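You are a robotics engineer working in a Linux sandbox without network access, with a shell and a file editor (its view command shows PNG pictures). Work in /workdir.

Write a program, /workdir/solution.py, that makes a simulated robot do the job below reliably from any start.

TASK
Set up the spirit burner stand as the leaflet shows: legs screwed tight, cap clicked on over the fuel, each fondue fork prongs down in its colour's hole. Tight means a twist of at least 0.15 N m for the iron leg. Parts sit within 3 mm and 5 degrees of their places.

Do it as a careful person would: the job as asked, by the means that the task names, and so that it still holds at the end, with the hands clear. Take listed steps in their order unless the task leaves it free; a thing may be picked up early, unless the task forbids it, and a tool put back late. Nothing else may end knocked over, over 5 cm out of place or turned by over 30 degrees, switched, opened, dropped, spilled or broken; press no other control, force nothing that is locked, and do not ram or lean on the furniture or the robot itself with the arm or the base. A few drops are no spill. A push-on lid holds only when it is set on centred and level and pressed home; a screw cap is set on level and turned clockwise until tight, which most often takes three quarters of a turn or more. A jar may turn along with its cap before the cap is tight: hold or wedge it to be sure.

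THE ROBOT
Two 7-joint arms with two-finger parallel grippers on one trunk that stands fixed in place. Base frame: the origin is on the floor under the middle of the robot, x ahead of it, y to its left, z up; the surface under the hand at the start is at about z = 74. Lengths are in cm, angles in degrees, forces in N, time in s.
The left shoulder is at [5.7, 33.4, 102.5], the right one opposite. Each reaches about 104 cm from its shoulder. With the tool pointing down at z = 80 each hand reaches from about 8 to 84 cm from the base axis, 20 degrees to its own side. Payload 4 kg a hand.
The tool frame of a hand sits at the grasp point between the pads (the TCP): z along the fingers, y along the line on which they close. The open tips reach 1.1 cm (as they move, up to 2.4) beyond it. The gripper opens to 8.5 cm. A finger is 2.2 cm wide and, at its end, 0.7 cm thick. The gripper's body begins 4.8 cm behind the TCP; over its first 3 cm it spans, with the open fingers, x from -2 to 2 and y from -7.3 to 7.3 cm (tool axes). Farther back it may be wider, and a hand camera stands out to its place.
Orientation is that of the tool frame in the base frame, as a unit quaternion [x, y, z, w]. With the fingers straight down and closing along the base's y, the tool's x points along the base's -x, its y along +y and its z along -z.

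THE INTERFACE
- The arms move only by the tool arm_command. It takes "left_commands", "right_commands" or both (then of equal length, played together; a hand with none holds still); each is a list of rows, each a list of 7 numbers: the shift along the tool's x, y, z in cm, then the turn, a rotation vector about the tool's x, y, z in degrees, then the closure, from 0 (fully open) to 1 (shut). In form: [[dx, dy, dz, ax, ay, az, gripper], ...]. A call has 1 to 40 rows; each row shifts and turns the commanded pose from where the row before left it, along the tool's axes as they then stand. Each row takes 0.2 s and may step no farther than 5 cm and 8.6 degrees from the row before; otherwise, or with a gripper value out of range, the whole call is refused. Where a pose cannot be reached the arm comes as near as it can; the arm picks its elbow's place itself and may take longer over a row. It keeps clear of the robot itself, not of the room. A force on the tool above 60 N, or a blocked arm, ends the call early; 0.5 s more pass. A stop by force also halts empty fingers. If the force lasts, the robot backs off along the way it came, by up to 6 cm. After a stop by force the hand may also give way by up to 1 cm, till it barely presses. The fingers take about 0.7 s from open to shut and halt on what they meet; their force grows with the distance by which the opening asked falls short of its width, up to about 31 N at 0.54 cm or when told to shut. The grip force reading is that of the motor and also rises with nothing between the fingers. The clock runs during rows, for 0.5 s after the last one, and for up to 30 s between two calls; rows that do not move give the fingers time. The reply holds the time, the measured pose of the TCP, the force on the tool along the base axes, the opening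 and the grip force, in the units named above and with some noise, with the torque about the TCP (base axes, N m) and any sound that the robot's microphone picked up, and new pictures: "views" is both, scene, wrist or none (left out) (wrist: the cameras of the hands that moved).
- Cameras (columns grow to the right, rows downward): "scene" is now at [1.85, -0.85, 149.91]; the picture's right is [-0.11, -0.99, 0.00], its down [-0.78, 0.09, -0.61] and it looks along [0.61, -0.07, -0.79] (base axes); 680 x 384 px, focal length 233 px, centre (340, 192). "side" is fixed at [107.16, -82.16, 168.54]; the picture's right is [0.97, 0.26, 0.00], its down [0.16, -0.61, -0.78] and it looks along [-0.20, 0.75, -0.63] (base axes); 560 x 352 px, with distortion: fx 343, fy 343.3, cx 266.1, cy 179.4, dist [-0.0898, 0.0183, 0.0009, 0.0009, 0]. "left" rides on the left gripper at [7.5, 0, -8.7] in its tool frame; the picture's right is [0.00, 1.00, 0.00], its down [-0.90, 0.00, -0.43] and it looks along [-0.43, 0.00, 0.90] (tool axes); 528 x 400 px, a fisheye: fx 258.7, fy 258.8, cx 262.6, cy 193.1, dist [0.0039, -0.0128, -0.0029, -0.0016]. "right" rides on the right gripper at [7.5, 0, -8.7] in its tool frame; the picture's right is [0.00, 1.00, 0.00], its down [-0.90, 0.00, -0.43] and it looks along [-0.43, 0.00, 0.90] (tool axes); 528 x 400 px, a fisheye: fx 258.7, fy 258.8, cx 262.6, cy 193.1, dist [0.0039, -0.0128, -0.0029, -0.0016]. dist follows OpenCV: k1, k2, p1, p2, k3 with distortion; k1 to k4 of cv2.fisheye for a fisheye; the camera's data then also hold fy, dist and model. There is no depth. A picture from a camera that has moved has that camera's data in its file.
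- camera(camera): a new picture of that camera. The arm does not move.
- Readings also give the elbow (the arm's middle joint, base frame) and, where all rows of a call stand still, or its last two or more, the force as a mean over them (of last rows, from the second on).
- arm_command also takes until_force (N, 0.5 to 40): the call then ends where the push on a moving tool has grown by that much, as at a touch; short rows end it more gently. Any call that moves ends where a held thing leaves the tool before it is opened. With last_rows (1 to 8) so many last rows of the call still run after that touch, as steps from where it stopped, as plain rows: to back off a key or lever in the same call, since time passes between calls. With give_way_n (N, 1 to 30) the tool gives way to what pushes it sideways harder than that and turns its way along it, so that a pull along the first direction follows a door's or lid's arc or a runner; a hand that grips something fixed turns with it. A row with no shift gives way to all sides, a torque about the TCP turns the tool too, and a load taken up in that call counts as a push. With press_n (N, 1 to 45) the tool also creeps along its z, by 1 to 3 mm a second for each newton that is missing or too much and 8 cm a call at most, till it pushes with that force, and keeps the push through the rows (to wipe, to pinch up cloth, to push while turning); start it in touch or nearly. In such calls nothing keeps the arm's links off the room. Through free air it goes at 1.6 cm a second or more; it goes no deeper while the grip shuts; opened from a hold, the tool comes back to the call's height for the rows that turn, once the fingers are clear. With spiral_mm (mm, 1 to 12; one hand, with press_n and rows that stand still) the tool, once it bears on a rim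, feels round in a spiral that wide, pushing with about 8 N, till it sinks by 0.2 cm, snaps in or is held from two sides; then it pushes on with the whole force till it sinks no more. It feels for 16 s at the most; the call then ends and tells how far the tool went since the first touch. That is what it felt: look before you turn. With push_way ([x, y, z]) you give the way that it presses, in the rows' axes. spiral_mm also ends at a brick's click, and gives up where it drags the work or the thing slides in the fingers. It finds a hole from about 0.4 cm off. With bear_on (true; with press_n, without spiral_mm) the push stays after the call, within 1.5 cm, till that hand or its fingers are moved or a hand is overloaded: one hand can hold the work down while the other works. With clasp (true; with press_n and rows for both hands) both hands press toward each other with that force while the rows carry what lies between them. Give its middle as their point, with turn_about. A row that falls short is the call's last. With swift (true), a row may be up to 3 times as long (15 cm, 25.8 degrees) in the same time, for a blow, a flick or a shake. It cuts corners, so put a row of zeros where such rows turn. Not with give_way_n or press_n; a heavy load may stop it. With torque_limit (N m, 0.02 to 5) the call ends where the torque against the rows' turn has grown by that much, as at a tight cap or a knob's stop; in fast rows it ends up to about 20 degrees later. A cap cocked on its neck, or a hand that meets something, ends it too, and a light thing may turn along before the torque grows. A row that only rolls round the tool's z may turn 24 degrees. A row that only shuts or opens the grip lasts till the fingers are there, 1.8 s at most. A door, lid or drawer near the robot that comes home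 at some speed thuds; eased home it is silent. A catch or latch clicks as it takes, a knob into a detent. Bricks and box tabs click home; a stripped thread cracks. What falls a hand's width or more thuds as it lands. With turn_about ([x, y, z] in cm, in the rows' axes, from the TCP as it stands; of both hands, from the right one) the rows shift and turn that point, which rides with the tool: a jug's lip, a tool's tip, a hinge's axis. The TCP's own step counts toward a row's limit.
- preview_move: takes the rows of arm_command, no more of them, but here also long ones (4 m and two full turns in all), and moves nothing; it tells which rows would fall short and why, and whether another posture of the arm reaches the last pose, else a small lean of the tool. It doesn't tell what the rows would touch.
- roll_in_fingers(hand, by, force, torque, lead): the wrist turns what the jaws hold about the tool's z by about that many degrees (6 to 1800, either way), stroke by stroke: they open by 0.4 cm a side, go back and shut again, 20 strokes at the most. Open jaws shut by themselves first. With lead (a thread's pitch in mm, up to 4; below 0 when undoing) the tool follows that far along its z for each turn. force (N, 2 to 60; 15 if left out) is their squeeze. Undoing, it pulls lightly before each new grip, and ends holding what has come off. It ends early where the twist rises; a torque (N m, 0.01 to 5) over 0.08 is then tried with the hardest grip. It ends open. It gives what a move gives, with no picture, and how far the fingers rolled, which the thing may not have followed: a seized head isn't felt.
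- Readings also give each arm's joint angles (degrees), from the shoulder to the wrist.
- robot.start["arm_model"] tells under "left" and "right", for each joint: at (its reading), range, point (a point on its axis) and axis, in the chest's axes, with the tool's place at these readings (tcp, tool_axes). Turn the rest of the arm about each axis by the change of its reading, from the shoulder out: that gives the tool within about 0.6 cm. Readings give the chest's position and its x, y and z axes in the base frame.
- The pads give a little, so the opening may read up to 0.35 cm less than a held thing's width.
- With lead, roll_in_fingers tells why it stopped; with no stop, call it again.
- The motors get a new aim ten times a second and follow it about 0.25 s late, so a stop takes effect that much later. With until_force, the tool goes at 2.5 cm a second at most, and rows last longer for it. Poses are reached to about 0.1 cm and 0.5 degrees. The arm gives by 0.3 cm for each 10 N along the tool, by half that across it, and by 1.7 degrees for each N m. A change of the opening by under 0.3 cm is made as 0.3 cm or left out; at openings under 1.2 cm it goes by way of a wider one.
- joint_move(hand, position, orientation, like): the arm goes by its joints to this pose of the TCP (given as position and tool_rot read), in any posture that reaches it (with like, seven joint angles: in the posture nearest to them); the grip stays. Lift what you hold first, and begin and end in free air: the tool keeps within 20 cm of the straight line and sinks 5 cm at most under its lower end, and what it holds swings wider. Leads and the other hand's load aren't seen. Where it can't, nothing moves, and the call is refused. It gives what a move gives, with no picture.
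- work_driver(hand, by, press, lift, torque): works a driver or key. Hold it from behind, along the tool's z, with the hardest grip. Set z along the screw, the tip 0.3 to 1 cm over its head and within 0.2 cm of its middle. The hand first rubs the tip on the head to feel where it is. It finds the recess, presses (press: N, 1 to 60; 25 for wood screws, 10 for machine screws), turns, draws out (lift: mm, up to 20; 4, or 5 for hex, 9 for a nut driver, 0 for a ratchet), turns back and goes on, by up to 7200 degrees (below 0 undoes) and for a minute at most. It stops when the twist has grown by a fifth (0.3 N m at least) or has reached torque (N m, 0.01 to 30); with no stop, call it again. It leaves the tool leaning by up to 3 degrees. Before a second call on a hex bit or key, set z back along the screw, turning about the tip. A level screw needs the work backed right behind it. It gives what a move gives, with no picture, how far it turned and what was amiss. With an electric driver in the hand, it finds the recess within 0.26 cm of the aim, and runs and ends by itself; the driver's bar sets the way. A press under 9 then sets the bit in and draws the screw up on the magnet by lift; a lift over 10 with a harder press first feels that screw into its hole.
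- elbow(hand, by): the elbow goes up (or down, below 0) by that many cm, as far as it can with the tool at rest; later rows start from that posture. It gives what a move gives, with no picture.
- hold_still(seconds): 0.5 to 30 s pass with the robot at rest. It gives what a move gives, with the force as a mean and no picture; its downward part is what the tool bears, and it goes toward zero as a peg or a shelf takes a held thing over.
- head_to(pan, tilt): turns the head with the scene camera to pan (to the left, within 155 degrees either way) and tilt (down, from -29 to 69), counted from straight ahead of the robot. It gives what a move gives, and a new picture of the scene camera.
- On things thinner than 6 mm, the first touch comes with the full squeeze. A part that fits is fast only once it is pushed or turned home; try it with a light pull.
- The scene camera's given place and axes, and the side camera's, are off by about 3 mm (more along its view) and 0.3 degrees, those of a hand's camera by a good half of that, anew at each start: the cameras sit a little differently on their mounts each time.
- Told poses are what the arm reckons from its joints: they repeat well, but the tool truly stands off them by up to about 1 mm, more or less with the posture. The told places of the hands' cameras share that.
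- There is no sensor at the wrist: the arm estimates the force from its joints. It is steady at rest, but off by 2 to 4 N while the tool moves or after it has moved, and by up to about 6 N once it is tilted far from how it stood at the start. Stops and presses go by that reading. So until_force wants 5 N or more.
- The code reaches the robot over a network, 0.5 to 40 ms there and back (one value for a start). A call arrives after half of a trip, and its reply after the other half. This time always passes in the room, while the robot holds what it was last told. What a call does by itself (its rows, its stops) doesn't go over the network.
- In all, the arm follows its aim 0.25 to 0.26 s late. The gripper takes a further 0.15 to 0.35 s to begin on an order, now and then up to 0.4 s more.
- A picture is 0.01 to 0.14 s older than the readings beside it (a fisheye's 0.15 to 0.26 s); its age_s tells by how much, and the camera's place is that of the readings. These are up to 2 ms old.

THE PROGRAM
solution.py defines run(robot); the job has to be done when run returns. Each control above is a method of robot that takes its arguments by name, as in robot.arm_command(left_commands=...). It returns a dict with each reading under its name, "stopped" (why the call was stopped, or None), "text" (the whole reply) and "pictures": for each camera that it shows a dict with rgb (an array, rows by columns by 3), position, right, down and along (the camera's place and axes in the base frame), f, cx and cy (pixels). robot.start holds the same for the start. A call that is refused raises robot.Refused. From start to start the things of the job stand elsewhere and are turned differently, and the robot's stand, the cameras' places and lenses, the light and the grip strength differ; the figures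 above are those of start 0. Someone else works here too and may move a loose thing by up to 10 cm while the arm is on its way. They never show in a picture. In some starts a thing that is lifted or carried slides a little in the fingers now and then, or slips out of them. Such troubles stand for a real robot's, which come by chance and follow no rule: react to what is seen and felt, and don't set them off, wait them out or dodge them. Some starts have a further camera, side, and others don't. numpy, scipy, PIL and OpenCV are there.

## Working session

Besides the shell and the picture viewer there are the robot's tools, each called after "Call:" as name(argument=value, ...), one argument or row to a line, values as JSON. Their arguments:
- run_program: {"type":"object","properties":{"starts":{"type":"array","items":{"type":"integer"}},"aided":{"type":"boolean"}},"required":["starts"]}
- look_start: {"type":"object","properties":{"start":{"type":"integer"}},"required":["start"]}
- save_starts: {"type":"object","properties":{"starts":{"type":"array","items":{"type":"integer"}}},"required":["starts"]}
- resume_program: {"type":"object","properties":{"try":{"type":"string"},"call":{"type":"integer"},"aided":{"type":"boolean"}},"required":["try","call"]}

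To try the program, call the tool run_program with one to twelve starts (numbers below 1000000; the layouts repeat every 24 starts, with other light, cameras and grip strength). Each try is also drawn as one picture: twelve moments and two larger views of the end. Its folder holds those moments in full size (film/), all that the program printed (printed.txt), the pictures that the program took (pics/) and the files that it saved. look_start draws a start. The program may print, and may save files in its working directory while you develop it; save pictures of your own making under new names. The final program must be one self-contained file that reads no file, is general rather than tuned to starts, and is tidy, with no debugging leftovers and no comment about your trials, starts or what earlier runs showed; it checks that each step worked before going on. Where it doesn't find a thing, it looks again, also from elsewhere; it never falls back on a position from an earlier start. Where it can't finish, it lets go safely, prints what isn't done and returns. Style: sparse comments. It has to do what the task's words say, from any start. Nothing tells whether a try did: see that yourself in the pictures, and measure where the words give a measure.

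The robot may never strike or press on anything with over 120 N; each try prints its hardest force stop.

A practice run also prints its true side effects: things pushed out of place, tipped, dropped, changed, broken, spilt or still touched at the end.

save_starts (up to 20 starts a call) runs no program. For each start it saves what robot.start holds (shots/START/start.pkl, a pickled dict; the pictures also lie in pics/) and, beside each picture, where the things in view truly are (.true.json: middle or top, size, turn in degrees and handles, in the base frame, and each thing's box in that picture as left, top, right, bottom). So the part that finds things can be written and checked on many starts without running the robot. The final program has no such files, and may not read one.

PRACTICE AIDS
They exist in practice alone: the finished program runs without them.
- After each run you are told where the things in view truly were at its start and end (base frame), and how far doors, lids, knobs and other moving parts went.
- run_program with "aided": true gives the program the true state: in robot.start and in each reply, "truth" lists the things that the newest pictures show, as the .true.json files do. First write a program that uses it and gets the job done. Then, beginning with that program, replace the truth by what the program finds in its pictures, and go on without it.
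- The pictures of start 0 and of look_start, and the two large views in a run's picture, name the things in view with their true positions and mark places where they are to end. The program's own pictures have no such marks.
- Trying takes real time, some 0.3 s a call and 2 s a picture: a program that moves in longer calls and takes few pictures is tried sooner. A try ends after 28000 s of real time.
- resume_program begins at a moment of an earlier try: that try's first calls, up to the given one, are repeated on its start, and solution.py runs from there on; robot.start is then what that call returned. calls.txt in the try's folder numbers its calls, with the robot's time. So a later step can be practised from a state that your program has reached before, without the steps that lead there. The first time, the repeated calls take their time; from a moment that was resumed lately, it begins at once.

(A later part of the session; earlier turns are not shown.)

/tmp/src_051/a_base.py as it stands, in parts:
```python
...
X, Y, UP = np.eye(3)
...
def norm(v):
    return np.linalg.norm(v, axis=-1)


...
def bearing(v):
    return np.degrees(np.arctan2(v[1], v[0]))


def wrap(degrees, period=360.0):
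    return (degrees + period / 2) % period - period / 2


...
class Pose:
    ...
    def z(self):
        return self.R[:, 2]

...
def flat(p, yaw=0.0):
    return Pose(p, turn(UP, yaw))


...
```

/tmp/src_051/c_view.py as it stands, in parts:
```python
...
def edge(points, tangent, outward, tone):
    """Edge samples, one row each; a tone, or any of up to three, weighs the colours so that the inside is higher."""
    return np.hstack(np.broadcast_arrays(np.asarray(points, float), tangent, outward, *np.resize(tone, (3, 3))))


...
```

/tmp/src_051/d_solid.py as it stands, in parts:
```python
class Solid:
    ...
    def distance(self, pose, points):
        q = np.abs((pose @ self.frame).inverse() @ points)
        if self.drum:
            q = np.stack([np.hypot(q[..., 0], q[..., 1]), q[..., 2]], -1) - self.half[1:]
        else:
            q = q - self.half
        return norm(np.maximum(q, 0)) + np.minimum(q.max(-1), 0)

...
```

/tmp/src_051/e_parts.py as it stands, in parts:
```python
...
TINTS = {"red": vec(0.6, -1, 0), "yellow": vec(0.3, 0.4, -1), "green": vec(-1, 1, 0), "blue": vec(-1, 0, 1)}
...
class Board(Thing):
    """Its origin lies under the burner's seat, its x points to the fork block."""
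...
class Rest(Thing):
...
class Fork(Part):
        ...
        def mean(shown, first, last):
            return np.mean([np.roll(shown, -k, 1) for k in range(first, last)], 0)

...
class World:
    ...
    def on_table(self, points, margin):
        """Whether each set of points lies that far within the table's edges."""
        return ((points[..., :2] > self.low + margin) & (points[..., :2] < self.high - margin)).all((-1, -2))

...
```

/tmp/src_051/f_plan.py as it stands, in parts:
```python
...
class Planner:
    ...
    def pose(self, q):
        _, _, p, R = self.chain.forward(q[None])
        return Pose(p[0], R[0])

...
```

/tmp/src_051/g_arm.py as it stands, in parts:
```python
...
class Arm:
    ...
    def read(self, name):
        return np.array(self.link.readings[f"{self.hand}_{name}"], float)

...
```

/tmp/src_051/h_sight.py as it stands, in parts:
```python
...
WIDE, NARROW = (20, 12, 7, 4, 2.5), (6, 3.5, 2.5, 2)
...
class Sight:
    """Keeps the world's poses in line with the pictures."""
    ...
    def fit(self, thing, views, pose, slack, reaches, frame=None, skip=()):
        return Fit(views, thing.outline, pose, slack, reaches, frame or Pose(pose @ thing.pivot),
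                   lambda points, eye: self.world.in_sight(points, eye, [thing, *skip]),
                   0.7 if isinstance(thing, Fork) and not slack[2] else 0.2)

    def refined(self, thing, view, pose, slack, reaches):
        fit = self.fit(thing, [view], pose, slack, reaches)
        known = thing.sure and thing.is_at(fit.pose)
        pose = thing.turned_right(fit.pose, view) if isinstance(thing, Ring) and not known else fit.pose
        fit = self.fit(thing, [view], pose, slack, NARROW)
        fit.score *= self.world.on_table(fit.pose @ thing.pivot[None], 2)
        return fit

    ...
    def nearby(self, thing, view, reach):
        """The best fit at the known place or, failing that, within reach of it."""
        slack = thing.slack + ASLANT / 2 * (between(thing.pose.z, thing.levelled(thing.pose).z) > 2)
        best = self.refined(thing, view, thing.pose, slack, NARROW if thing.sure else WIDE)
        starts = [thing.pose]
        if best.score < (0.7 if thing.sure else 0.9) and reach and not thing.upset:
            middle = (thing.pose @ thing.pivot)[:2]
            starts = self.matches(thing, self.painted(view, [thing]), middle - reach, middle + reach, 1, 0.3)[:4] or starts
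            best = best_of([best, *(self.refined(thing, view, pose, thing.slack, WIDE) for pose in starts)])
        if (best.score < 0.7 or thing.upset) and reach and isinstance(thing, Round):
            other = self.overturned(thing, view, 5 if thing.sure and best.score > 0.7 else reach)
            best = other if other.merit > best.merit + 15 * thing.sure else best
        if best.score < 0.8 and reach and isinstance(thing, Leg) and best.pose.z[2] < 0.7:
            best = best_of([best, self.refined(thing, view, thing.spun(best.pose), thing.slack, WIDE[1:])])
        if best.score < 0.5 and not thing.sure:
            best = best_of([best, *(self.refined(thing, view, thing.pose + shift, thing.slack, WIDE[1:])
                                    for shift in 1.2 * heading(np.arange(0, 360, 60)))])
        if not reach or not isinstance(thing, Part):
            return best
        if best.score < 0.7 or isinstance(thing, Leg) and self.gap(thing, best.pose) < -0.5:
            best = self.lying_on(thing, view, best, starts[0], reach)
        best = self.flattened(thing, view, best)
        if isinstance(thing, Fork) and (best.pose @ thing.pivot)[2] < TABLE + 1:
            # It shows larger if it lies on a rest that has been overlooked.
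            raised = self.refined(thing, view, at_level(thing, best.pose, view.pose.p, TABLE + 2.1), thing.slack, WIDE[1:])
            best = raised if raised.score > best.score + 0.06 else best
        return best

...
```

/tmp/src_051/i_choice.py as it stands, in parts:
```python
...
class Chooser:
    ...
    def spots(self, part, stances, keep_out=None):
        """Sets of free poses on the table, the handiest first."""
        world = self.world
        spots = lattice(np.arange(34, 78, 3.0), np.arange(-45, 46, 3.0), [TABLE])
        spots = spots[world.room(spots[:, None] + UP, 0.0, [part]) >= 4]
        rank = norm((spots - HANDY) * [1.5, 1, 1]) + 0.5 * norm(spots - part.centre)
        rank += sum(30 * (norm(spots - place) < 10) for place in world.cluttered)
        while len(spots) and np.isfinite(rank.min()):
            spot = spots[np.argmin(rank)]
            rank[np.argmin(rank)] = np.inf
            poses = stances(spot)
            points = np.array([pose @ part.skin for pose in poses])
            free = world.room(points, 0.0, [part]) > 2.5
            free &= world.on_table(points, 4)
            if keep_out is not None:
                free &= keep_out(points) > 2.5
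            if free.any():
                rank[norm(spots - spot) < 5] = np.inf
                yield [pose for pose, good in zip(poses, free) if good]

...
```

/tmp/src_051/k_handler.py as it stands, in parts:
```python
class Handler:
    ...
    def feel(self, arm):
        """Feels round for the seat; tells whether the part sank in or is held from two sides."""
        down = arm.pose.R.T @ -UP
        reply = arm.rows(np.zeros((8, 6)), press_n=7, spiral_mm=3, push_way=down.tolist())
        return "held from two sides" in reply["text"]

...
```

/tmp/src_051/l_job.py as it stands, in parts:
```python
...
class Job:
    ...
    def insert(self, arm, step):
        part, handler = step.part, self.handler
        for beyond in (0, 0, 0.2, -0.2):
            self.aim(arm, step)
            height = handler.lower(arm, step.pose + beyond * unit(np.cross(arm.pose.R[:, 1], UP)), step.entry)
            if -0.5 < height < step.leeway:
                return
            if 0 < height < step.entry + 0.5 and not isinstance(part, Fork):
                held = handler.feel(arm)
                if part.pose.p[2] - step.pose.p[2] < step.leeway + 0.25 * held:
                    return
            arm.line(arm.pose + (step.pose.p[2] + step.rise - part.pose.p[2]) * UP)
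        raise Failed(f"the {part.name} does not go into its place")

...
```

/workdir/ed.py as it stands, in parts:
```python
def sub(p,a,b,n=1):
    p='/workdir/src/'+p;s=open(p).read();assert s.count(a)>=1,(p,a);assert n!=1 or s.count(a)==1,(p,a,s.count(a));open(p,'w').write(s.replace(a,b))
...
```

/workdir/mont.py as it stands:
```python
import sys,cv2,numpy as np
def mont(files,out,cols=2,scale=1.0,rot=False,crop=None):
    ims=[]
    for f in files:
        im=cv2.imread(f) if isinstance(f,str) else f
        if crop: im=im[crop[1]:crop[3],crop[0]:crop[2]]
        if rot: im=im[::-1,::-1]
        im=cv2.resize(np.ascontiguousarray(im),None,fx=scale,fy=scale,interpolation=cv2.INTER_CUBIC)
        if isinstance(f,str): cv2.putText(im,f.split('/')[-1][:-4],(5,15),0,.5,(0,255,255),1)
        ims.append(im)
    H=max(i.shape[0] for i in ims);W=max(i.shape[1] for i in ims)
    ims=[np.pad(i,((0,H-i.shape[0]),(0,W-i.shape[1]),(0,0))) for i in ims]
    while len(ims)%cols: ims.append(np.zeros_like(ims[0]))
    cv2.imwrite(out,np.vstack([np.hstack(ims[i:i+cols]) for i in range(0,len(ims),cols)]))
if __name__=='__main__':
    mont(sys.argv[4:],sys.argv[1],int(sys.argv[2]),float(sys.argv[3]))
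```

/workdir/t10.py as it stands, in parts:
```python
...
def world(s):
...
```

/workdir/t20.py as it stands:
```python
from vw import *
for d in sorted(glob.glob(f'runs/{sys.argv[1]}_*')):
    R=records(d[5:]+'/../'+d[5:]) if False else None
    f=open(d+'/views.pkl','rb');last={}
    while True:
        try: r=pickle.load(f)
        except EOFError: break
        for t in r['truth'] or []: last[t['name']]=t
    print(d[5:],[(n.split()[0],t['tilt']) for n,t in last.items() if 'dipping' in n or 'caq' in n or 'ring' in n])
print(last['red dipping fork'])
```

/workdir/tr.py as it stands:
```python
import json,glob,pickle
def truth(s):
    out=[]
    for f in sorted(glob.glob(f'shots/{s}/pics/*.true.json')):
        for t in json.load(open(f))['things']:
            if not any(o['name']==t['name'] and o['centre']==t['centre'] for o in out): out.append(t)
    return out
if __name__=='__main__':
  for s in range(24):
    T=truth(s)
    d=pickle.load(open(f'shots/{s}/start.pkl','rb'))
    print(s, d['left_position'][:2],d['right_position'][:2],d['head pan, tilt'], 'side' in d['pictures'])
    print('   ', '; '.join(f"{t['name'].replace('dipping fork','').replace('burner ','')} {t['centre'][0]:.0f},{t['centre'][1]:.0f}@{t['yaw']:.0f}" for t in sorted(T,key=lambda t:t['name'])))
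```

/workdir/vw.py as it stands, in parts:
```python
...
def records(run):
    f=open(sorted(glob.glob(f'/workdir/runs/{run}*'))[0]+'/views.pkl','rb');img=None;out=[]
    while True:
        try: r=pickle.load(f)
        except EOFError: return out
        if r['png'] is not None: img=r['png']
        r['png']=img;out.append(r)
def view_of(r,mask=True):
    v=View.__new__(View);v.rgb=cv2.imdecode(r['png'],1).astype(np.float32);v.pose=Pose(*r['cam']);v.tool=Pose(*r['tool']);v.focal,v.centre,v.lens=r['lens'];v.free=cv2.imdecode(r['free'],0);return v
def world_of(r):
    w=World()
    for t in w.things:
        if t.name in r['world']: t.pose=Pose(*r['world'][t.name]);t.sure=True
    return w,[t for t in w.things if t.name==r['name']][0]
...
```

```bash
cd /workdir && grep -n "caquelon" runs/051_start158/log.txt | cut -c1-170; python t20.py 051 2>&1 | tail -14; ls runs/051_start158
```

```text
3:[19s c20] survey unsure: [('board', [53.0, 1.0]), ('burner cup', [73.0, -7.0]), ('fuel tin', [72.0, -20.0]), ('burner cap', [80.0, -33.0]), ('leg 1', [68.0, 14.0]), ('l
16:[84s c65]   locate caquelon True 0.85/205 at [82.86 44.65 80.  ] by [-0.24 -0.36 -0.  ] 1.9deg
208:[1033s c523] grasp caquelon left cost 4.3 tilt 12 to [51.84  5.69 85.32]
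209:[1040s c528]   locate caquelon True 0.76/165 at [82.82 44.62 80.  ] by [-0.04 -0.03 -0.  ] 0.1deg
210:[1043s c531]   locate caquelon True 0.73/150 at [82.82 44.65 80.  ] by [ 0.01  0.03 -0.  ] 0.0deg
211:[1046s c534]   locate caquelon True 0.68/144 at [82.83 44.66 80.  ] by [ 0.01  0.   -0.  ] 0.0deg
213:[1053s c542]     fit caquelon hand 0.66/125 [ 0.02  0.13  0.03  0.7  -0.11  0.92] sd [0.04 0.02 0.06 0.33 0.36 0.37]
214:[1053s c542]     fit caquelon hand 0.70/126 [-0.1   0.13  0.08  0.97  0.03  2.09] sd [0.02 0.03 0.1  0.47 0.56 0.16]
215:[1053s c542]     fit caquelon hand 0.69/124 [-0.1   0.14 -0.7   1.05  0.02  2.11] sd [0.02 0.03 0.1  0.47 0.57 0.17]
216:[1053s c542]     fit caquelon hand 0.66/125 [-0.12  0.02 -0.95  3.15 -0.08  2.57] sd [0.02 0.07 0.27 1.06 0.68 0.27]
217:[1053s c542]     fit caquelon hand 0.20/131 [-0.11 -0.07 -0.5   6.09  3.01  3.39] sd [0.11 0.11 0.47 3.18 3.3  0.48]
218:[1053s c542]     fit caquelon hand 0.69/128 [-0.1   0.14  0.81  0.72 -0.04  2.05] sd [0.02 0.02 0.08 0.4  0.53 0.16]
219:[1053s c542]     fit caquelon hand 0.68/128 [-0.1   0.14  1.58  0.59 -0.1   2.04] sd [0.03 0.03 0.09 0.44 0.53 0.16]
220:[1061s c546]     fit caquelon hand 0.76/127 [-0.01  0.02  0.04  0.3   0.07  0.07] sd [0.02 0.02 0.06 0.32 0.3  0.22]
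221:[1061s c546]     fit caquelon hand 0.75/126 [-0.02  0.01  0.08  0.49  0.18  0.23] sd [0.02 0.02 0.07 0.38 0.38 0.21]
224:[1063s c549]     fit caquelon hand 0.75/126 [-0.01 -0.    0.01  0.04  0.04  0.09] sd [0.02 0.02 0.06 0.32 0.3  0.21]
225:[1063s c549]     fit caquelon hand 0.75/126 [-0.02 -0.    0.02  0.11  0.08  0.22] sd [0.02 0.02 0.08 0.39 0.38 0.2 ]
228:[1070s c555]   LOWERED caquelon 0.18 off [-0.05 -0.02] F [ 1.2 -1.  -0.7]
229:[1074s c559]   locate caquelon True 0.72/153 at [51.76  5.56 91.32] by [ 0.06 -0.18  0.  ] 0.4deg
230:[1074s c559] DONE caquelon [ 0.18  0.04 11.32] -130.4 lean 0.0
309:[1423s c802]   locate caquelon True 0.88/199 at [51.86  5.65 91.32] by [-0.   -0.08  0.  ] 0.9deg
310:[1423s c802] DONE caquelon [ 0.08 -0.01 11.32] -130.9 lean 0.0
051_start159 []
051_start160 []
051_start161 []
051_start162 []
051_start163 []
051_start164 []
051_start165 []
051_start166 []
051_start167 []
Traceback (most recent call last):
  File "/workdir/t20.py", line 10, in <module>
    print(last['red dipping fork'])
          ~~~~^^^^^^^^^^^^^^^^^^^^
KeyError: 'red dipping fork'
calls.txt
film
film.png
log.txt
pics
printed.txt
solution.py
views.pkl
```

```bash
cd /workdir && tail -12 runs/051_start158/log.txt | cut -c1-170; tail -14 runs/051_start158/calls.txt | tr '\n' ';'; python - <<'E'
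from vw import *
R=records('051_start158')
for r in R:
    if r['name']=='caquelon' and r['kind']=='locate' or r is R[-1]: print(r['n'],Pose(*r['pose']).yaw,Pose(*r['world']['board']).yaw, r['tool'][0])
E
python vw.py 051_start158 559:caqf 802:caqf
```

```text
[1415s c797] DONE blue fork [13.77  6.33  2.09] -30.1 lean 6.8
[1423s c802]   locate caquelon True 0.88/199 at [51.86  5.65 91.32] by [-0.   -0.08  0.  ] 0.9deg
[1423s c802] DONE caquelon [ 0.08 -0.01 11.32] -130.9 lean 0.0
[1423s c802]   locate red fork False 0.00/1 at [49.   -9.44 93.52] by [ 1.12 -0.   -0.03] 4.0deg
[1435s c806]   locate red fork True 0.83/145 at [48.74 -9.89 93.51] by [ 1.11 -0.33 -0.04] 8.4deg
[1435s c806] DONE red fork [14.32 -6.07  2.06] 60.1 lean 4.3
[1435s c806]   locate yellow fork True 0.55/86 at [50.86 -9.59 93.54] by [-0.74 -0.57 -0.01] 3.5deg
[1435s c806] DONE yellow fork [14.28 -2.02  2.07] -44.9 lean 3.4
[1435s c806]   locate green fork True 0.54/87 at [55.2  -9.17 93.53] by [-0.37 -0.69 -0.02] 4.7deg
[1435s c806] DONE green fork [14.06  2.44  2.09] -29.9 lean 4.6
[1435s c806]   locate blue fork True 0.88/85 at [59.22 -8.92 93.51] by [-0.31 -0.99 -0.04] 6.9deg
[1435s c806] DONE blue fork [14.3   6.48  2.07] -29.9 lean 4.8
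796 1415.0 s hold_still;797 1415.0 s camera;798 1417.1 s arm_command;799 1419.1 s joint_move;800 1421.9 s joint_move;801 1422.9 s hold_still;802 1422.9 s camera;803 1428.4 s joint_move;804 1433.9 s joint_move;805 1434.9 s hold_still;806 1434.9 s camera;807 1438.2 s joint_move;808 1440.4 s joint_move;809 1443.3 s joint_move;65 -81.05871961322545 -82.46372141104789 [77.668 44.999 94.075]
528 -81.16649318352357 -82.18820215972842 [76.835 42.282 88.204]
531 -81.21073243964688 -82.18820215972842 [77.346 41.557 83.761]
534 -81.17401695092818 -82.18820215972842 [77.813 40.983 80.394]
559 147.33376654529246 -82.22003271247112 [53.616 11.401 97.773]
802 146.8449491243677 -82.2321640586292 [ 47.082   3.162 105.351]
806 -117.13418433100021 -82.20330049366363 [ 38.128  -9.484 105.494]
```

View /workdir/v/a.png

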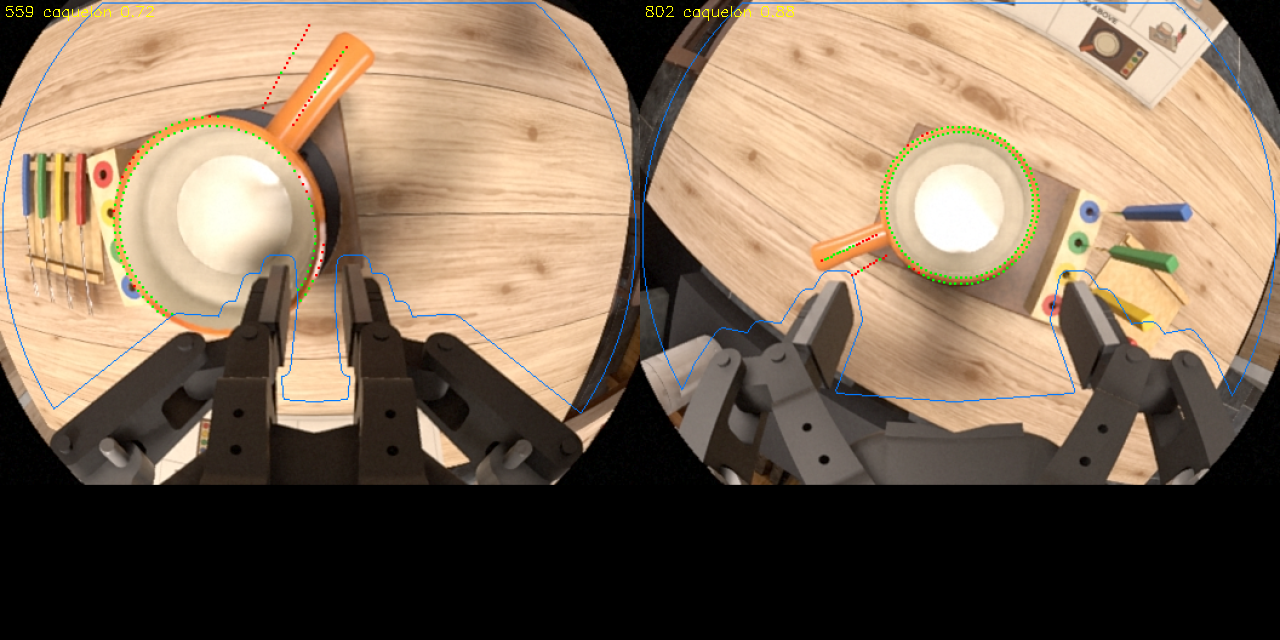

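View /workdir/runs/051_start158/film.png

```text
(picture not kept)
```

```bash
cd /workdir && cat > e1.py <<'E'
from ed import *
sub('h_sight.py','''        if not reach or not isinstance(thing, Part):
            return best
''','''        if isinstance(thing, Pot):
            # The gleam along its handle passes for an edge.
            turned = [self.refined(thing, view, best.pose @ flat([0, 0, 0], yaw), slack, NARROW) for yaw in (4, -4, 8, -8, 12, -12)]
            best = max([best, *turned], key=lambda fit: fit.merit + 6 * (fit is best))
        if not reach or not isinstance(thing, Part):
            return best
''')
E
PYTHONPATH=. python e1.py; cat > t82.py <<'E'
from vw import *
rng=np.random.default_rng(0)
for run in sys.argv[1:]:
    out=[]
    for r in records(run):
        if r['kind']=='locate' and r['name']=='caquelon' and r['score']>0.5:
            v=view_of(r);q=Pose(*r['pose']);res=[]
            for d in (0,6,-6):
                w,p=world_of(r);S=Sight(w);p.pose=q@flat([0,0,0],d);f=S.nearby(p,v,0);res.append(wrap(f.pose.yaw-q.yaw))
            out.append(f"{res[0]:.1f}"+('' if np.ptp(res)<1 else f"({res[1]:.0f},{res[2]:.0f})"))
    print(run[-3:],' '.join(out),flush=True)
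E
python t82.py $(ls runs | grep -E "^051|^047")
```

```text
144 0.0 -0.0 0.0 0.0 -0.0 0.0
145 0.0 0.0 0.0 0.0 -0.0 0.0
146 -0.0 -0.0 0.0 0.0 0.0 0.0
147 0.0 0.0 -0.0 0.0 0.0 -0.0
148 -0.0 -0.0 -0.0 0.0 -0.0 -0.0
149 0.0 0.0 0.0 0.0 0.0 -0.0
150 0.0 -0.0 -0.0 -0.0 -0.0 -0.0
151 -0.0 -0.0 -0.0 0.0 0.0 0.0
152 0.0 0.0 0.0 -0.0 -0.0 -0.0
153 -0.0 0.0 0.0 0.0(6,0) 0.0 0.0
154 -0.0 -0.0 0.0 0.0 0.0 -0.0
155 0.0
156 -0.0 -0.0 -0.0 -0.0 -0.0 -0.0
157 -0.0 -0.0 -0.0 0.0 0.0 -0.0
158 -6.5 -6.3 -6.2 -6.3 -7.3 -6.9
159 -0.0 0.0 0.0 0.0 -0.0 -0.0
160 -0.0 -0.0 -0.0 0.0(10,-0) 0.0 0.0
161 -0.0 0.0 -0.0 0.0 -0.0 0.0
162 -0.0 0.0 -0.0 0.0 0.0 0.0
163 -0.0 -0.0 -0.0 -0.0(6,0) -0.0 -0.0
164 0.0 -0.0 0.0 0.0(9,0) -0.0 -0.0
165 0.0 0.0 -0.0 0.0 0.0 -0.0 -0.0 0.0 0.0 -0.0
166 0.0 0.0 0.0 0.0 0.0 -0.0
167 0.0 0.0 0.0 -0.0 -0.0 -0.0
```

```bash
cd /workdir && f() { grep -B$3 -A$4 "$2" runs/051_start$1/log.txt | grep -vE "hand 0.[0-4]|leaflet|survey unsure: \[\] missing: \[\]" | cut -c1-190; echo; }; f 159 "does not click" 6 8; f 161 "met something on the way" 9 7; f 164 "fingers met" 7 9; grep "caquelon" runs/051_start165/log.txt | grep -v " hand " | cut -c1-130
```

```text
[219s c174]     fit burner cap hand 0.93/91 [ 0.01  0.   -0.01 -0.01 -0.05  0.  ] sd [0.01 0.01 0.02 0.19 0.14 0.2 ]
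[219s c174]     fit board aim 0.82/372 [ 0.02 -0.   -0.    0.   -0.    0.03] sd [0.01 0.01 0.   0.   0.   0.08]
[219s c174]     fit burner cup aim 0.77/88 [-0.05  0.02 -0.   -0.   -0.   -0.  ] sd [0.02 0.02 0.   0.   0.   0.  ]
[226s c180]   LOWERED burner cap 1.03 off [-0.04  0.02] F [-0.3  1.2 -0.8]
[229s c181]   stopped arm_command stopped in row 8 (right hand): it sank and bears again, or is held from two sides; the commanded pose is now the measured one
[229s c181]   spiral ['the right tool went since the first touch: [-0.05, -0.01, -0.54]', 'stopped in row 8 (right hand): it sank and bears again, or is held from two sides; the commanded po
[233s c183] !! 233 s: the cap does not click
[235s c186]     fit burner cap hand 0.69/45 [ 0.15  0.01  0.13  0.01 -3.8   0.  ] sd [0.04 0.03 0.08 0.47 0.54 0.5 ]
[235s c186]     fit burner cap hand 0.75/20 [-0.05  0.   -0.06  0.01 -2.36  0.  ] sd [0.1  0.03 0.23 0.5  3.51 0.5 ]
[235s c186]     fit burner cap hand 0.80/20 [-0.1   0.01 -0.66 -0.   -1.89 -0.  ] sd [0.09 0.02 0.24 0.5  3.73 0.5 ]
[235s c186]     fit burner cap hand 0.56/73 [-0.28  0.01  0.25 -0.05  6.21  0.  ] sd [0.05 0.02 0.07 0.45 0.63 0.5 ]
[235s c186]     fit burner cap hand 0.92/73 [-0.18  0.01  0.1  -0.08 -8.24 -0.01] sd [0.04 0.02 0.03 0.39 0.46 0.5 ]
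[244s c191]     fit burner cap hand 0.90/73 [-0.01 -0.    0.01  0.    0.04  0.  ] sd [0.01 0.02 0.02 0.19 0.14 0.2 ]

[532s c316]   locate leg 2 True 0.91/120 at [50.58 20.78 75.25] by [-1.42  0.08  0.  ] 24.0deg
[532s c316] grasp leg 2 left cost 6.3 tilt 45 to [55.  9. 74.]
[553s c324]   locate leg 2 True 0.82/107 at [50.45 20.79 75.25] by [-0.13  0.01 -0.  ] 0.1deg
[556s c327]   locate leg 2 True 0.78/99 at [50.46 20.82 75.25] by [ 0.01  0.03 -0.  ] 0.1deg
[560s c330]   locate leg 2 True 0.75/106 at [50.48 20.79 75.25] by [ 0.02 -0.03  0.  ] 0.8deg
[564s c335]   grasped 2.6
[567s c338]     fit leg 2 hand 0.89/81 [ 0.    0.02 -0.04 -0.    0.04  0.07] sd [0.01 0.01 0.01 0.2  0.13 0.16]
[580s c344]     fit leg 2 hand 0.90/80 [-0.   -0.01 -0.03  0.03  0.01 -0.  ] sd [0.01 0.01 0.06 0.16 0.13 0.2 ]
[581s c345]   LOWERED leg 2 2.38 off [0.16 0.1 ] F [1.3 3.5 3.8]
[581s c345] !! 581 s: the leg 2 met something on the way down
[586s c348]     fit leg 2 hand 0.63/30 [ 0.1   0.11  0.76  0.14 -0.07  0.01] sd [0.09 0.07 0.39 0.48 0.66 0.5 ]
[586s c348]     fit leg 2 hand 0.86/28 [ 0.18 -0.09  0.11 -0.06 -0.37 -0.01] sd [0.08 0.04 0.38 0.4  0.59 0.5 ]
[587s c349]   stopped joint_move stopped (left hand): the held thing left the tool; the commanded pose is now the measured one
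[587s c349]   SWING the leg 2 slipped out of the fingers [-30.2  47.5 -30.8 101.3 -32.1  46.5 121.6] [-29.63  47.47 -30.   101.11 -32.71  46.95 122.11] [51.96 19.51 85.94] [51.97 19.49 85.87
[587s c349] !! the leg 2 slipped out of the fingers

[1359s c719]     fit blue fork hand 0.54/91 [ 0.    0.01  0.02 -0.05 -0.    0.  ] sd [0.01 0.02 0.02 0.15 0.15 0.2 ]
[1359s c719]     fit blue fork hand 0.78/89 [ 0.07  0.03  0.03 -0.29  0.65  0.02] sd [0.05 0.01 0.04 0.13 0.37 0.49]
[1366s c725]   LOWERED blue fork -0.06 off [-0.11 -0.05] F [-1.2  0.6  2.1]
[1370s c729]   locate blue fork True 0.78/151 at [ 43.   -34.58  74.55] by [-0.   -0.08 -0.  ] 0.1deg
[1370s c729] grasp blue fork right cost 3.9 tilt 50 to [65.56 -9.91 76.05]
[1381s c735]   locate blue fork True 1.00/153 at [ 43.   -34.25  74.55] by [-0.    0.32 -0.  ] 0.1deg
[1385s c738]   locate blue fork True 1.00/129 at [ 42.98 -34.39  74.55] by [-0.02 -0.13  0.  ] 0.0deg
[1387s c739] !! 1387 s: the fingers met something at the blue fork
[1395s c745] survey unsure: [('blue fork', [43.0, -34.0])] missing: []
[1400s c749]   locate blue fork True 1.00/153 at [ 42.93 -34.36  74.55] by [-0.05  0.03  0.  ] 0.1deg
[1400s c749] grasp blue fork right cost 6.6 tilt 0 to [ 43.   -17.    74.55]
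[1438s c754]   locate blue fork True 0.86/153 at [ 42.99 -34.56  74.55] by [ 0.06 -0.2  -0.  ] 0.1deg
[1441s c757]   locate blue fork True 0.76/149 at [ 42.99 -34.52  74.55] by [-0.    0.04 -0.  ] 0.2deg
[1444s c760]   locate blue fork True 0.83/145 at [ 42.98 -34.43  74.55] by [-0.01  0.08 -0.  ] 0.1deg
[1449s c765]   grasped 1.08
[1451s c768]     fit blue fork hand 0.54/92 [-0.   -0.03  0.13  0.11  0.   -0.  ] sd [0.01 0.01 0.03 0.13 0.15 0.2 ]

[20s c20] survey unsure: [('board', [54.0, -6.0]), ('burner cup', [80.0, -12.0]), ('fuel tin', [85.0, -33.0]), ('burner cap', [61.
[85s c62]   locate caquelon True 0.98/205 at [83.91 39.63 80.  ] by [-0.16 -0.33 -0.  ] 3.9deg
[1123s c536] grasp caquelon left cost 6.3 tilt 12 to [64. 15. 74.]
[1133s c541]   locate caquelon True 0.86/159 at [83.83 39.61 80.  ] by [-0.08 -0.01 -0.  ] 0.0deg
[1137s c544]   locate caquelon True 0.89/140 at [83.86 39.64 80.  ] by [ 0.03  0.03 -0.  ] 0.3deg
[1140s c547]   locate caquelon True 0.88/122 at [83.85 39.64 80.  ] by [-0.01 -0.01 -0.  ] 0.0deg
[1160s c565]   LOWERED caquelon -0.02 off [0.05 0.02] F [-0.9 -0.9 -1.9]
[1164s c569]   locate caquelon True 0.93/149 at [63.96 15.02 80.  ] by [-0.04  0.02 -0.  ] 0.2deg
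[1164s c569] grasp caquelon left cost 3.0 tilt 0 to [58.26 -5.79 85.32]
[1172s c574]   locate caquelon True 0.83/157 at [63.97 14.96 80.  ] by [ 0.02 -0.06 -0.  ] 0.1deg
[1176s c577]   locate caquelon True 0.84/139 at [63.99 15.   80.  ] by [ 0.01  0.03 -0.  ] 0.0deg
[1179s c580]   locate caquelon True 0.81/129 at [63.99 15.02 80.  ] by [ 0.01  0.02 -0.  ] 0.0deg
[1212s c603]   LOWERED caquelon 0.13 off [-0.02  0.05] F [ 0.2 -1.1 -0.4]
[1216s c607]   locate caquelon True 0.89/145 at [58.15 -5.87 91.32] by [-0.09 -0.13  0.  ] 0.6deg
[1216s c607] DONE caquelon [ 0.07  0.14 11.32] -129.4 lean 0.0
[1548s c815]   locate caquelon True 0.95/205 at [58.16 -5.63 91.32] by [0.   0.02 0.  ] 0.6deg
[1548s c815] DONE caquelon [-0.   -0.02 11.32] -129.4 lean 0.0
```

```bash
cd /workdir && python - <<'E'
from vw import *
R=records('051_start164');last=None
for r in R:
    p=r['world'].get('fork rest');k=None if p is None else (Pose(*p).p[:2].round(1).tolist(),round(Pose(*p).yaw))
    if k!=last: print(r['n'],k);last=k
print([ (r['n'],Pose(*r['pose']).p,bearing(Pose(*r['pose']).z)) for r in R if r['n']==738])
E
grep -h -A2 "spiral" runs/0[345]*/log.txt >/dev/null; for f in runs/0[345]*/log.txt; do grep -B2 "spiral \[" $f | grep -E "LOWERED|spiral \[" | paste - - | sed -E "s/.*LOWERED ([a-z]+ ?[a-z]*)[ 0-9]* (-?[0-9.]+) off.*touch: \[[^,]*,[^,]*, ([^]]*)\]'(.*)/\1 \2 \3 \4/; s/, 'stopped.*/HELD/; s/\]$//"; done | grep -v "^\[" | awk '{print}' | sort | cut -c1-50 | grep -v "^leg" | tr '\n' ';'; python vw.py 051_start164 738f 735f; cp v/a.png v/b.png; python vw.py 051_start161 344f 348f; python -c "
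import cv2,numpy as np
cv2.imwrite('v/a.png',np.r_[cv2.imread('v/b.png')[:490],cv2.imread('v/a.png')[:490]])"
```

```text
24 ([55.8, -34.9], 2)
[(738, array([ 42.921, -16.889,  74.55 ]), np.float64(-89.8163261221322))]
burner cap 0.62 -0.19 ;burner cap 0.64 0.05 HELD;burner cap 0.72 -0.42 HELD;burner cap 0.77 -0.67 HELD;burner cap 0.86 -0.08 ;burner cap 0.86 -0.64 HELD;burner cap 0.89 0.06 HELD;burner cap 0.90 -0.86 HELD;burner cap 0.96 -0.85 HELD;burner cap 0.97 -0.84 HELD;burner cap 1.00 0.06 HELD;burner cap 1.01 -0.94 HELD;burner cap 1.03 -0.54 HELD;burner cap 1.03 -0.88 HELD;burner cap 1.04 -0.84 HELD;burner cap 1.04 -0.86 HELD;burner cap 1.04 -0.88 HELD;burner cap 1.04 -0.91 HELD;burner cap 1.06 -0.83 HELD;burner cap 1.08 0.01 ;burner cup 0.41 -0.16 HELD;burner cup 0.43 -0.45 HELD;burner cup 0.43 -0.53 HELD;burner cup 0.44 -0.42 HELD;burner cup 0.45 -0.52 HELD;burner cup 0.48 -0.5 HELD;burner cup 0.51 -0.16 ;pot ring 0.53 -0.43 HELD;pot ring 0.74 -0.03 ;pot ring 0.77 -0.03 ;pot ring 0.78 -0.02 ;pot ring 0.85 -0.87 HELD;pot ring 0.93 -0.87 HELD;pot ring 0.93 -0.9 HELD;
```

View /workdir/v/a.png

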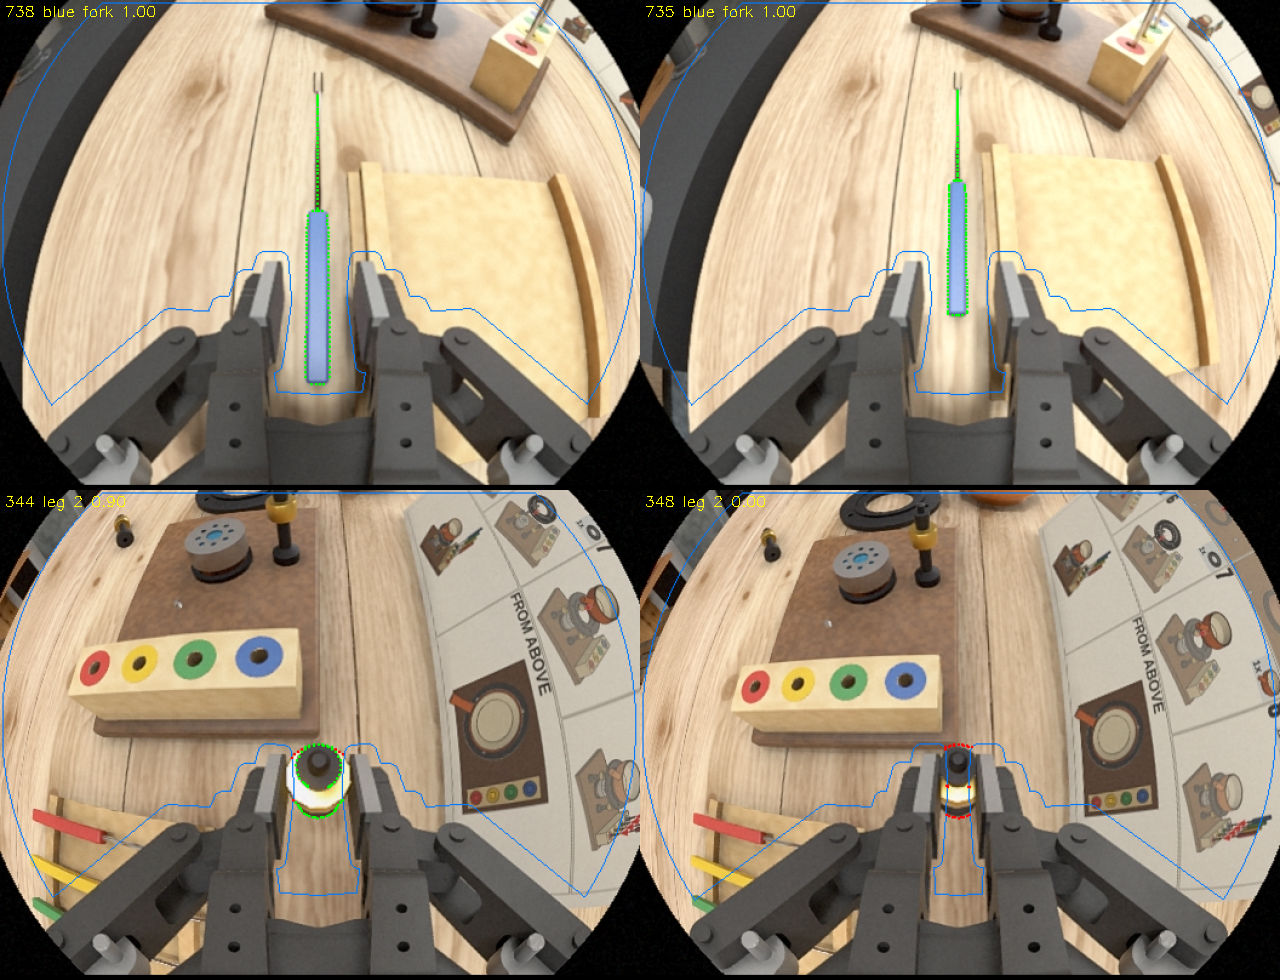

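```bash
cd /workdir && cat > e1.py <<'E'
from ed import *
sub('l_job.py','held = handler.feel(arm)\n                if part.pose.p[2] - step.pose.p[2] < step.leeway + 0.25 * held:','on_stud = handler.feel(arm) and isinstance(part, Leg)\n                if part.pose.p[2] - step.pose.p[2] < step.leeway + 0.25 * on_stud:')
sub('i_choice.py','''            free &= world.on_table(points, 4)
''','''            free &= world.on_table(points, 4)
            if world.rest.pose is not None:
                # Its place is known only roughly.
                free &= Rest.solids[0].distance(world.rest.pose, points).min(-1) > 5
''')
E
PYTHONPATH=. python e1.py; cat dry.py | head -60; cat > t83.py <<'E'
from vw import *
for run in sorted(glob.glob('runs/0[45][71]_*')):
    R=records(run[5:]);ps=[Pose(*r['world']['fork rest']) for r in R if 'fork rest' in r['world']]
    r=[r for r in R if r['name']=='caquelon'][0]
    F=[Pose(*r['world'][c+' fork']) for c in TINTS if c+' fork' in r['world']]
    mid=np.mean([f@(13*UP) for f in F],0)
    print(run[-3:],len(ps),'/',len(R),[round(float(norm((p.p-mid)[:2])),1) for p in ps[:1]+ps[-1:]],round(wrap(ps[0].yaw-bearing(F[0].z),90)) if ps else None,end='; ')
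E
python t83.py
```

```text
# dry.py first last: plans whole jobs on disturbed layouts, with parts teleported
from t10 import *
class FakeRobot:
    class Refused(Exception): pass
    def __init__(s,st): s.start=st
def make(seed):
    s=seed%24;rng=np.random.default_rng(seed);w0,_,_=world(s)
    job=Job(FakeRobot(start(s)));w=job.world;w.low,w.high=vec(24,-62),vec(104,66)
    for a in job.arms: job.link.readings[a.hand+'_joint angles']=a.planner.parked
    for t,u in zip(w.things,w0.things): t.pose,t.sure=u.pose,True
    for t in [*w.legs,w.cup,w.tin,w.cap,w.ring,w.pot]:
        old=t.pose;c=t.centre
        for _ in range(60):
            sh=(rng.random()<.35)*rng.uniform(2,8)*heading(rng.uniform(0,360))
            p=old.about(c,turn(UP,rng.uniform(0,360) if isinstance(t,(Leg,Ring)) else rng.normal(0,15)))+sh
            P=p@t.skin
            if w.room(P[None],0.,[t])[0]>1.5 and (p@t.middle)[0]<max(c[0],88) and (P[:,:2]>w.low+2).all() and (P[:,:2]<w.high).all(): t.pose=p;break
    trail=[]
    def move(part,plan): trail.append(f'{plan.arm.hand[0].upper()}:{part.name[-5:]}>');part.pose=plan.goal
    def drag(plan): trail.append('DRAG');w.put(w.board,plan.goal)
    job.handler.move,job.handler.drag=move,drag
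    job.finder.find=lambda t:None
    return job,trail
def play(seed,upto=12):
    job,trail=make(seed);w=job.world;t0=time.process_time();bad=None
    for step in job.steps[:upto]:
        try:
            job.fetch_board()
            if step.part is w.pot: step.place=flat(step.place.p,w.board.pose.yaw+230-w.ring.pose.yaw)
            plan=job.way_to(step)
            step.place=step.anchor.pose.inverse()@plan.goal;step.part.pose=plan.goal;job.fasten(step);trail.append(plan.arm.hand[0])
        except Failed as e:
            bad=f'FAIL {e} at {step.part.centre.round()} dir {bearing(step.part.pose.z):.0f}';break
    return job,trail,bad,time.process_time()-t0
def one(seed):
    job,trail,bad,t=play(seed,int(os.environ.get('UPTO',12)))
    return f"{seed} {' '.join(trail)} {bad or ''} {t:.0f}s"
if __name__=='__main__':
    from multiprocessing import Pool
    seeds=range(int(sys.argv[1]),int(sys.argv[2])) if len(sys.argv)==3 else list(map(int,sys.argv[2:]))
    for l in Pool(2).imap(one,seeds): print(l,flush=True)
t16 110 / 110 [1.0, 1.0] 0; 144 195 / 195 [0.4, 0.4] 0; 145 258 / 258 [1.6, 1.6] 3; 146 207 / 207 [2.3, 2.3] 6; 147 175 / 175 [1.2, 1.2] 1; 148 191 / 191 [1.2, 1.2] 0; 149 267 / 267 [1.8, 1.8] 0; 150 225 / 225 [1.3, 1.3] 3; 151 288 / 288 [1.6, 1.6] 2; 152 206 / 206 [0.5, 0.5] 1; 153 231 / 231 [1.3, 1.3] -1; 154 223 / 223 [0.8, 0.8] 2; 155 62 / 62 [2.4, 2.4] 1; 156 253 / 253 [1.6, 1.6] 5; 157 254 / 254 [3.3, 3.3] 3; 158 208 / 208 [2.6, 2.6] -1; 159 199 / 199 [1.2, 1.2] 1; 160 192 / 192 [1.6, 1.6] 7; 161 236 / 236 [1.5, 1.5] 3; 162 201 / 201 [2.8, 2.8] -2; 163 262 / 262 [1.5, 1.5] 1; 164 237 / 237 [2.7, 2.7] 1; 165 189 / 189 [1.6, 1.6] 0; 166 192 / 192 [1.8, 1.8] -21; 167 202 / 202 [1.1, 1.1] 0; 
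```

```bash
cd /workdir && (timeout 560 python dry.py 0 48 > /tmp/dry.txt; wc -l /tmp/dry.txt; grep FAIL /tmp/dry.txt; awk '{print $NF}' /tmp/dry.txt | sort -n | tail -4 | tr '\n' ' ')
```

```text
48 /tmp/dry.txt
31s 33s 39s 42s 
```

```bash
cd /workdir && grep -rl "truly" runs/051_start156 2>/dev/null; cat > t84.py <<'E'
from lib import *
D="""156 57.7 1.7 172 47.5 8.7 47.7 5.5 47.1 1.7 46.6 -2.4
157 62.5 -1.0 87 69.4 8.7 65.7 9.8 61.8 10.1 57.6 10.6
158 52.3 2.0 -82 48.4 -9.7 51.4 -9.5 55.6 -9.0 59.5 -8.4
159 45.8 2.6 -60 45.7 -10.2 49.1 -8.2 52.6 -6.2 56.2 -4.3
160 53.1 0.6 97 58.3 12.4 54.4 11.9 50.4 11.5 46.3 11.0
161 64.3 -9.4 89 70.7 0.6 67.0 1.0 63.2 1.1 58.5 0.8
162 53.8 -2.5 128 51.6 9.0 49.5 7.2 45.8 5.1 42.2 3.3
163 61.5 -3.3 38 73.8 -1.9 71.3 1.2 68.8 4.4 66.4 7.4
164 53.6 -7.3 -42 58.3 -18.9 60.1 -16.7 63.4 -13.3 66.2 -10.2
165 54.5 -5.3 173 44.9 2.2 44.4 -1.8 44.2 -5.9 42.8 -9.3
166 59.9 3.9 89 66.7 14.8 62.7 14.9 58.5 15.4 54.6 15.3
167 61.5 0.0 -93 55.6 -10.2 59.1 -10.0 62.8 -11.5 66.8 -10.2"""
for l in D.split('\n'):
    v=np.array(l.split(),float);R=records=None
    from vw import records
    B=Pose(*records(f'051_start{int(v[0])}')[-1]['world']['board'])
    b=flat([v[1],v[2],74],B.yaw)@Pose([-3.75,0,0])
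    log=open(f'runs/051_start{int(v[0])}/log.txt').read()
    print(int(v[0]),[round(float(norm((b@h)[:2]-p)),2) for h,p in zip(Board.holes.values(),v[4:].reshape(4,2))],re.findall(r'DONE \w+ fork.*lean (\S+)',log))
E
python t84.py; python t20.py 046 | tail -3;  python t20.py 040 | tail -4
```

```text
156 [0.59, 0.48, 0.58, 0.51] ['6.4', '3.5', '5.5', '5.1', '3.1', '2.5', '3.1', '4.8']
157 [0.69, 0.56, 0.66, 0.64] ['6.4', '5.0', '5.7', '3.8', '4.0', '3.0', '3.7', '4.7']
158 [0.63, 0.69, 0.64, 0.6] ['5.7', '5.8', '5.2', '6.8', '4.3', '3.4', '4.6', '4.8']
159 [0.6, 0.64, 0.63, 0.67] ['7.0', '5.5', '5.9', '7.2', '4.0', '3.4', '2.7', '3.1']
160 [0.64, 0.67, 0.69, 0.57] ['5.6', '6.5', '5.9', '6.8', '3.0', '4.0', '3.5', '2.8']
161 [0.67, 0.59, 0.76, 0.66] ['6.2', '4.2', '7.8', '6.9', '2.7', '2.4', '3.8', '4.0']
162 [0.78, 0.68, 0.34, 0.99] ['6.8', '5.9', '4.3', '7.2', '5.3', '3.5', '0.7', '6.8']
163 [0.55, 0.59, 0.53, 0.68] ['4.8', '3.1', '6.7', '7.5', '2.7', '3.0', '3.4', '4.3']
164 [0.63, 0.81, 0.56, 0.63] ['6.5', '4.5', '5.1', '5.6', '3.9', '5.1', '4.1', '4.7']
165 [0.48, 0.43, 0.62, 0.78] ['4.9', '4.3', '4.2', '5.4', '2.8', '2.6', '3.8', '4.8']
166 [0.64, 0.64, 0.8, 0.7] ['6.1', '4.9', '6.8', '7.9', '3.2', '3.3', '4.7', '3.5']
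167 [0.65, 0.65, 0.69, 0.84] ['5.9', '5.0', '5.7', '7.6', '5.0', '5.0', '5.7', '5.8']
046_start122 [('pot', 0), ('small', 0), ('red', 90), ('yellow', 90), ('green', 90), ('blue', 90)]
{'name': 'red dipping fork', 'centre': [68.2, 17.7, 76.1], 'size': [1.1, 1.1, 22.0], 'yaw': -117.0, 'tilt': 90, 'foot_top_z': [75.6, 76.7]}
040_start122 [('pot', 0), ('small', 0), ('red', 4), ('yellow', 3), ('green', 2), ('blue', 2)]
040_start126 [('pot', 0), ('small', 0), ('red', 4), ('yellow', 3), ('green', 3), ('blue', 3)]
{'name': 'red dipping fork', 'centre': [72.2, 4.3, 87.0], 'size': [1.1, 1.1, 22.0], 'yaw': 20.0, 'tilt': 4, 'foot_top_z': [76.0, 98.0]}
```

```bash
cd /workdir && cat >> t84.py <<'E'
print()
for l in D.split('\n'):
    v=np.array(l.split(),float);R=records(f'051_start{int(v[0])}')
    B=Pose(*R[-1]['world']['board']);b=flat([v[1],v[2],74],B.yaw)@Pose([-3.75,0,0]);out=[]
    for (c,h),p in zip(Board.holes.items(),v[4:].reshape(4,2)):
        r=[r for r in R if r['name']==c+' fork' and r['kind']=='fit'][-1];f=Pose(*r['pose']);t=Pose(*r['tool'])
        d=np.r_[p-(b@h)[:2],0]
        out.append(f"{d@f.R[:,0]:5.2f},{d@f.R[:,1]:5.2f} t{np.sign(t.z@f.R[:,0]):+.0f}")
    print(int(v[0]),' | '.join(out))
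E
python t84.py | tail -12; grep -h "LOWERED .* fork" runs/051_start162/log.txt runs/051_start167/log.txt | cut -c1-110
```

```text
156  0.59,-0.04 t+1 |  0.48, 0.03 t+1 |  0.58, 0.04 t+1 |  0.51, 0.04 t+1
157  0.68, 0.09 t+1 |  0.55,-0.05 t+1 |  0.66,-0.06 t+1 |  0.63, 0.10 t+1
158  0.63, 0.01 t+1 |  0.69, 0.05 t+1 |  0.63, 0.10 t+1 |  0.60, 0.02 t+1
159  0.60,-0.05 t+1 |  0.64,-0.09 t+1 |  0.63,-0.04 t+1 |  0.67,-0.03 t+1
160  0.64, 0.06 t+1 |  0.67,-0.01 t+1 |  0.68, 0.06 t+1 |  0.56, 0.10 t+1
161  0.67, 0.04 t+1 |  0.59,-0.01 t+1 |  0.75, 0.12 t+1 |  0.66, 0.01 t+1
162  0.77,-0.11 t+1 |  0.67,-0.13 t+1 |  0.34,-0.02 t+1 |  0.98, 0.15 t+1
163  0.55, 0.06 t+1 |  0.59, 0.03 t+1 |  0.53, 0.01 t+1 |  0.68, 0.06 t+1
164  0.63,-0.02 t+1 |  0.80,-0.07 t+1 |  0.56, 0.00 t+1 |  0.63, 0.02 t+1
165  0.48,-0.01 t+1 |  0.43,-0.01 t+1 |  0.61,-0.12 t+1 |  0.78, 0.02 t+1
166  0.64,-0.03 t+1 |  0.64,-0.02 t+1 |  0.76, 0.25 t+1 |  0.70, 0.06 t+1
167  0.65,-0.05 t+1 |  0.65,-0.08 t+1 |  0.69, 0.02 t+1 |  0.84, 0.01 t+1
[1166s c639]   LOWERED red fork -0.03 off [ 0.06 -0.09] F [ 1.1  1.9 -1.6]
[1246s c690]   LOWERED yellow fork -0.04 off [ 0.13 -0.06] F [ 0.5  0.1 -1.2]
[1320s c742]   LOWERED green fork -0.06 off [-0.02 -0.09] F [-1.9 -2.5 -0.2]
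[1393s c793]   LOWERED blue fork 4.99 off [ 0.05 -0.04] F [0.7 0.4 2.3]
[1403s c805]   LOWERED blue fork 4.97 off [0.11 0.06] F [ 0.9 -0.8  2.7]
[1420s c817]   LOWERED blue fork -0.02 off [-0.08 -0.04] F [-1.3 -1.2  2.8]
[1231s c650]   LOWERED red fork -0.00 off [0.09 0.06] F [-1.7  0.   8.3]
[1311s c700]   LOWERED yellow fork -0.06 off [0.01 0.05] F [ 2.1 -0.2  0.8]
[1388s c752]   LOWERED green fork 0.03 off [0.13 0.12] F [-0.1  0.3  7.6]
[1466s c797]   LOWERED blue fork -0.03 off [-0.04  0.16] F [ 3.  -1.6  7.1]
```

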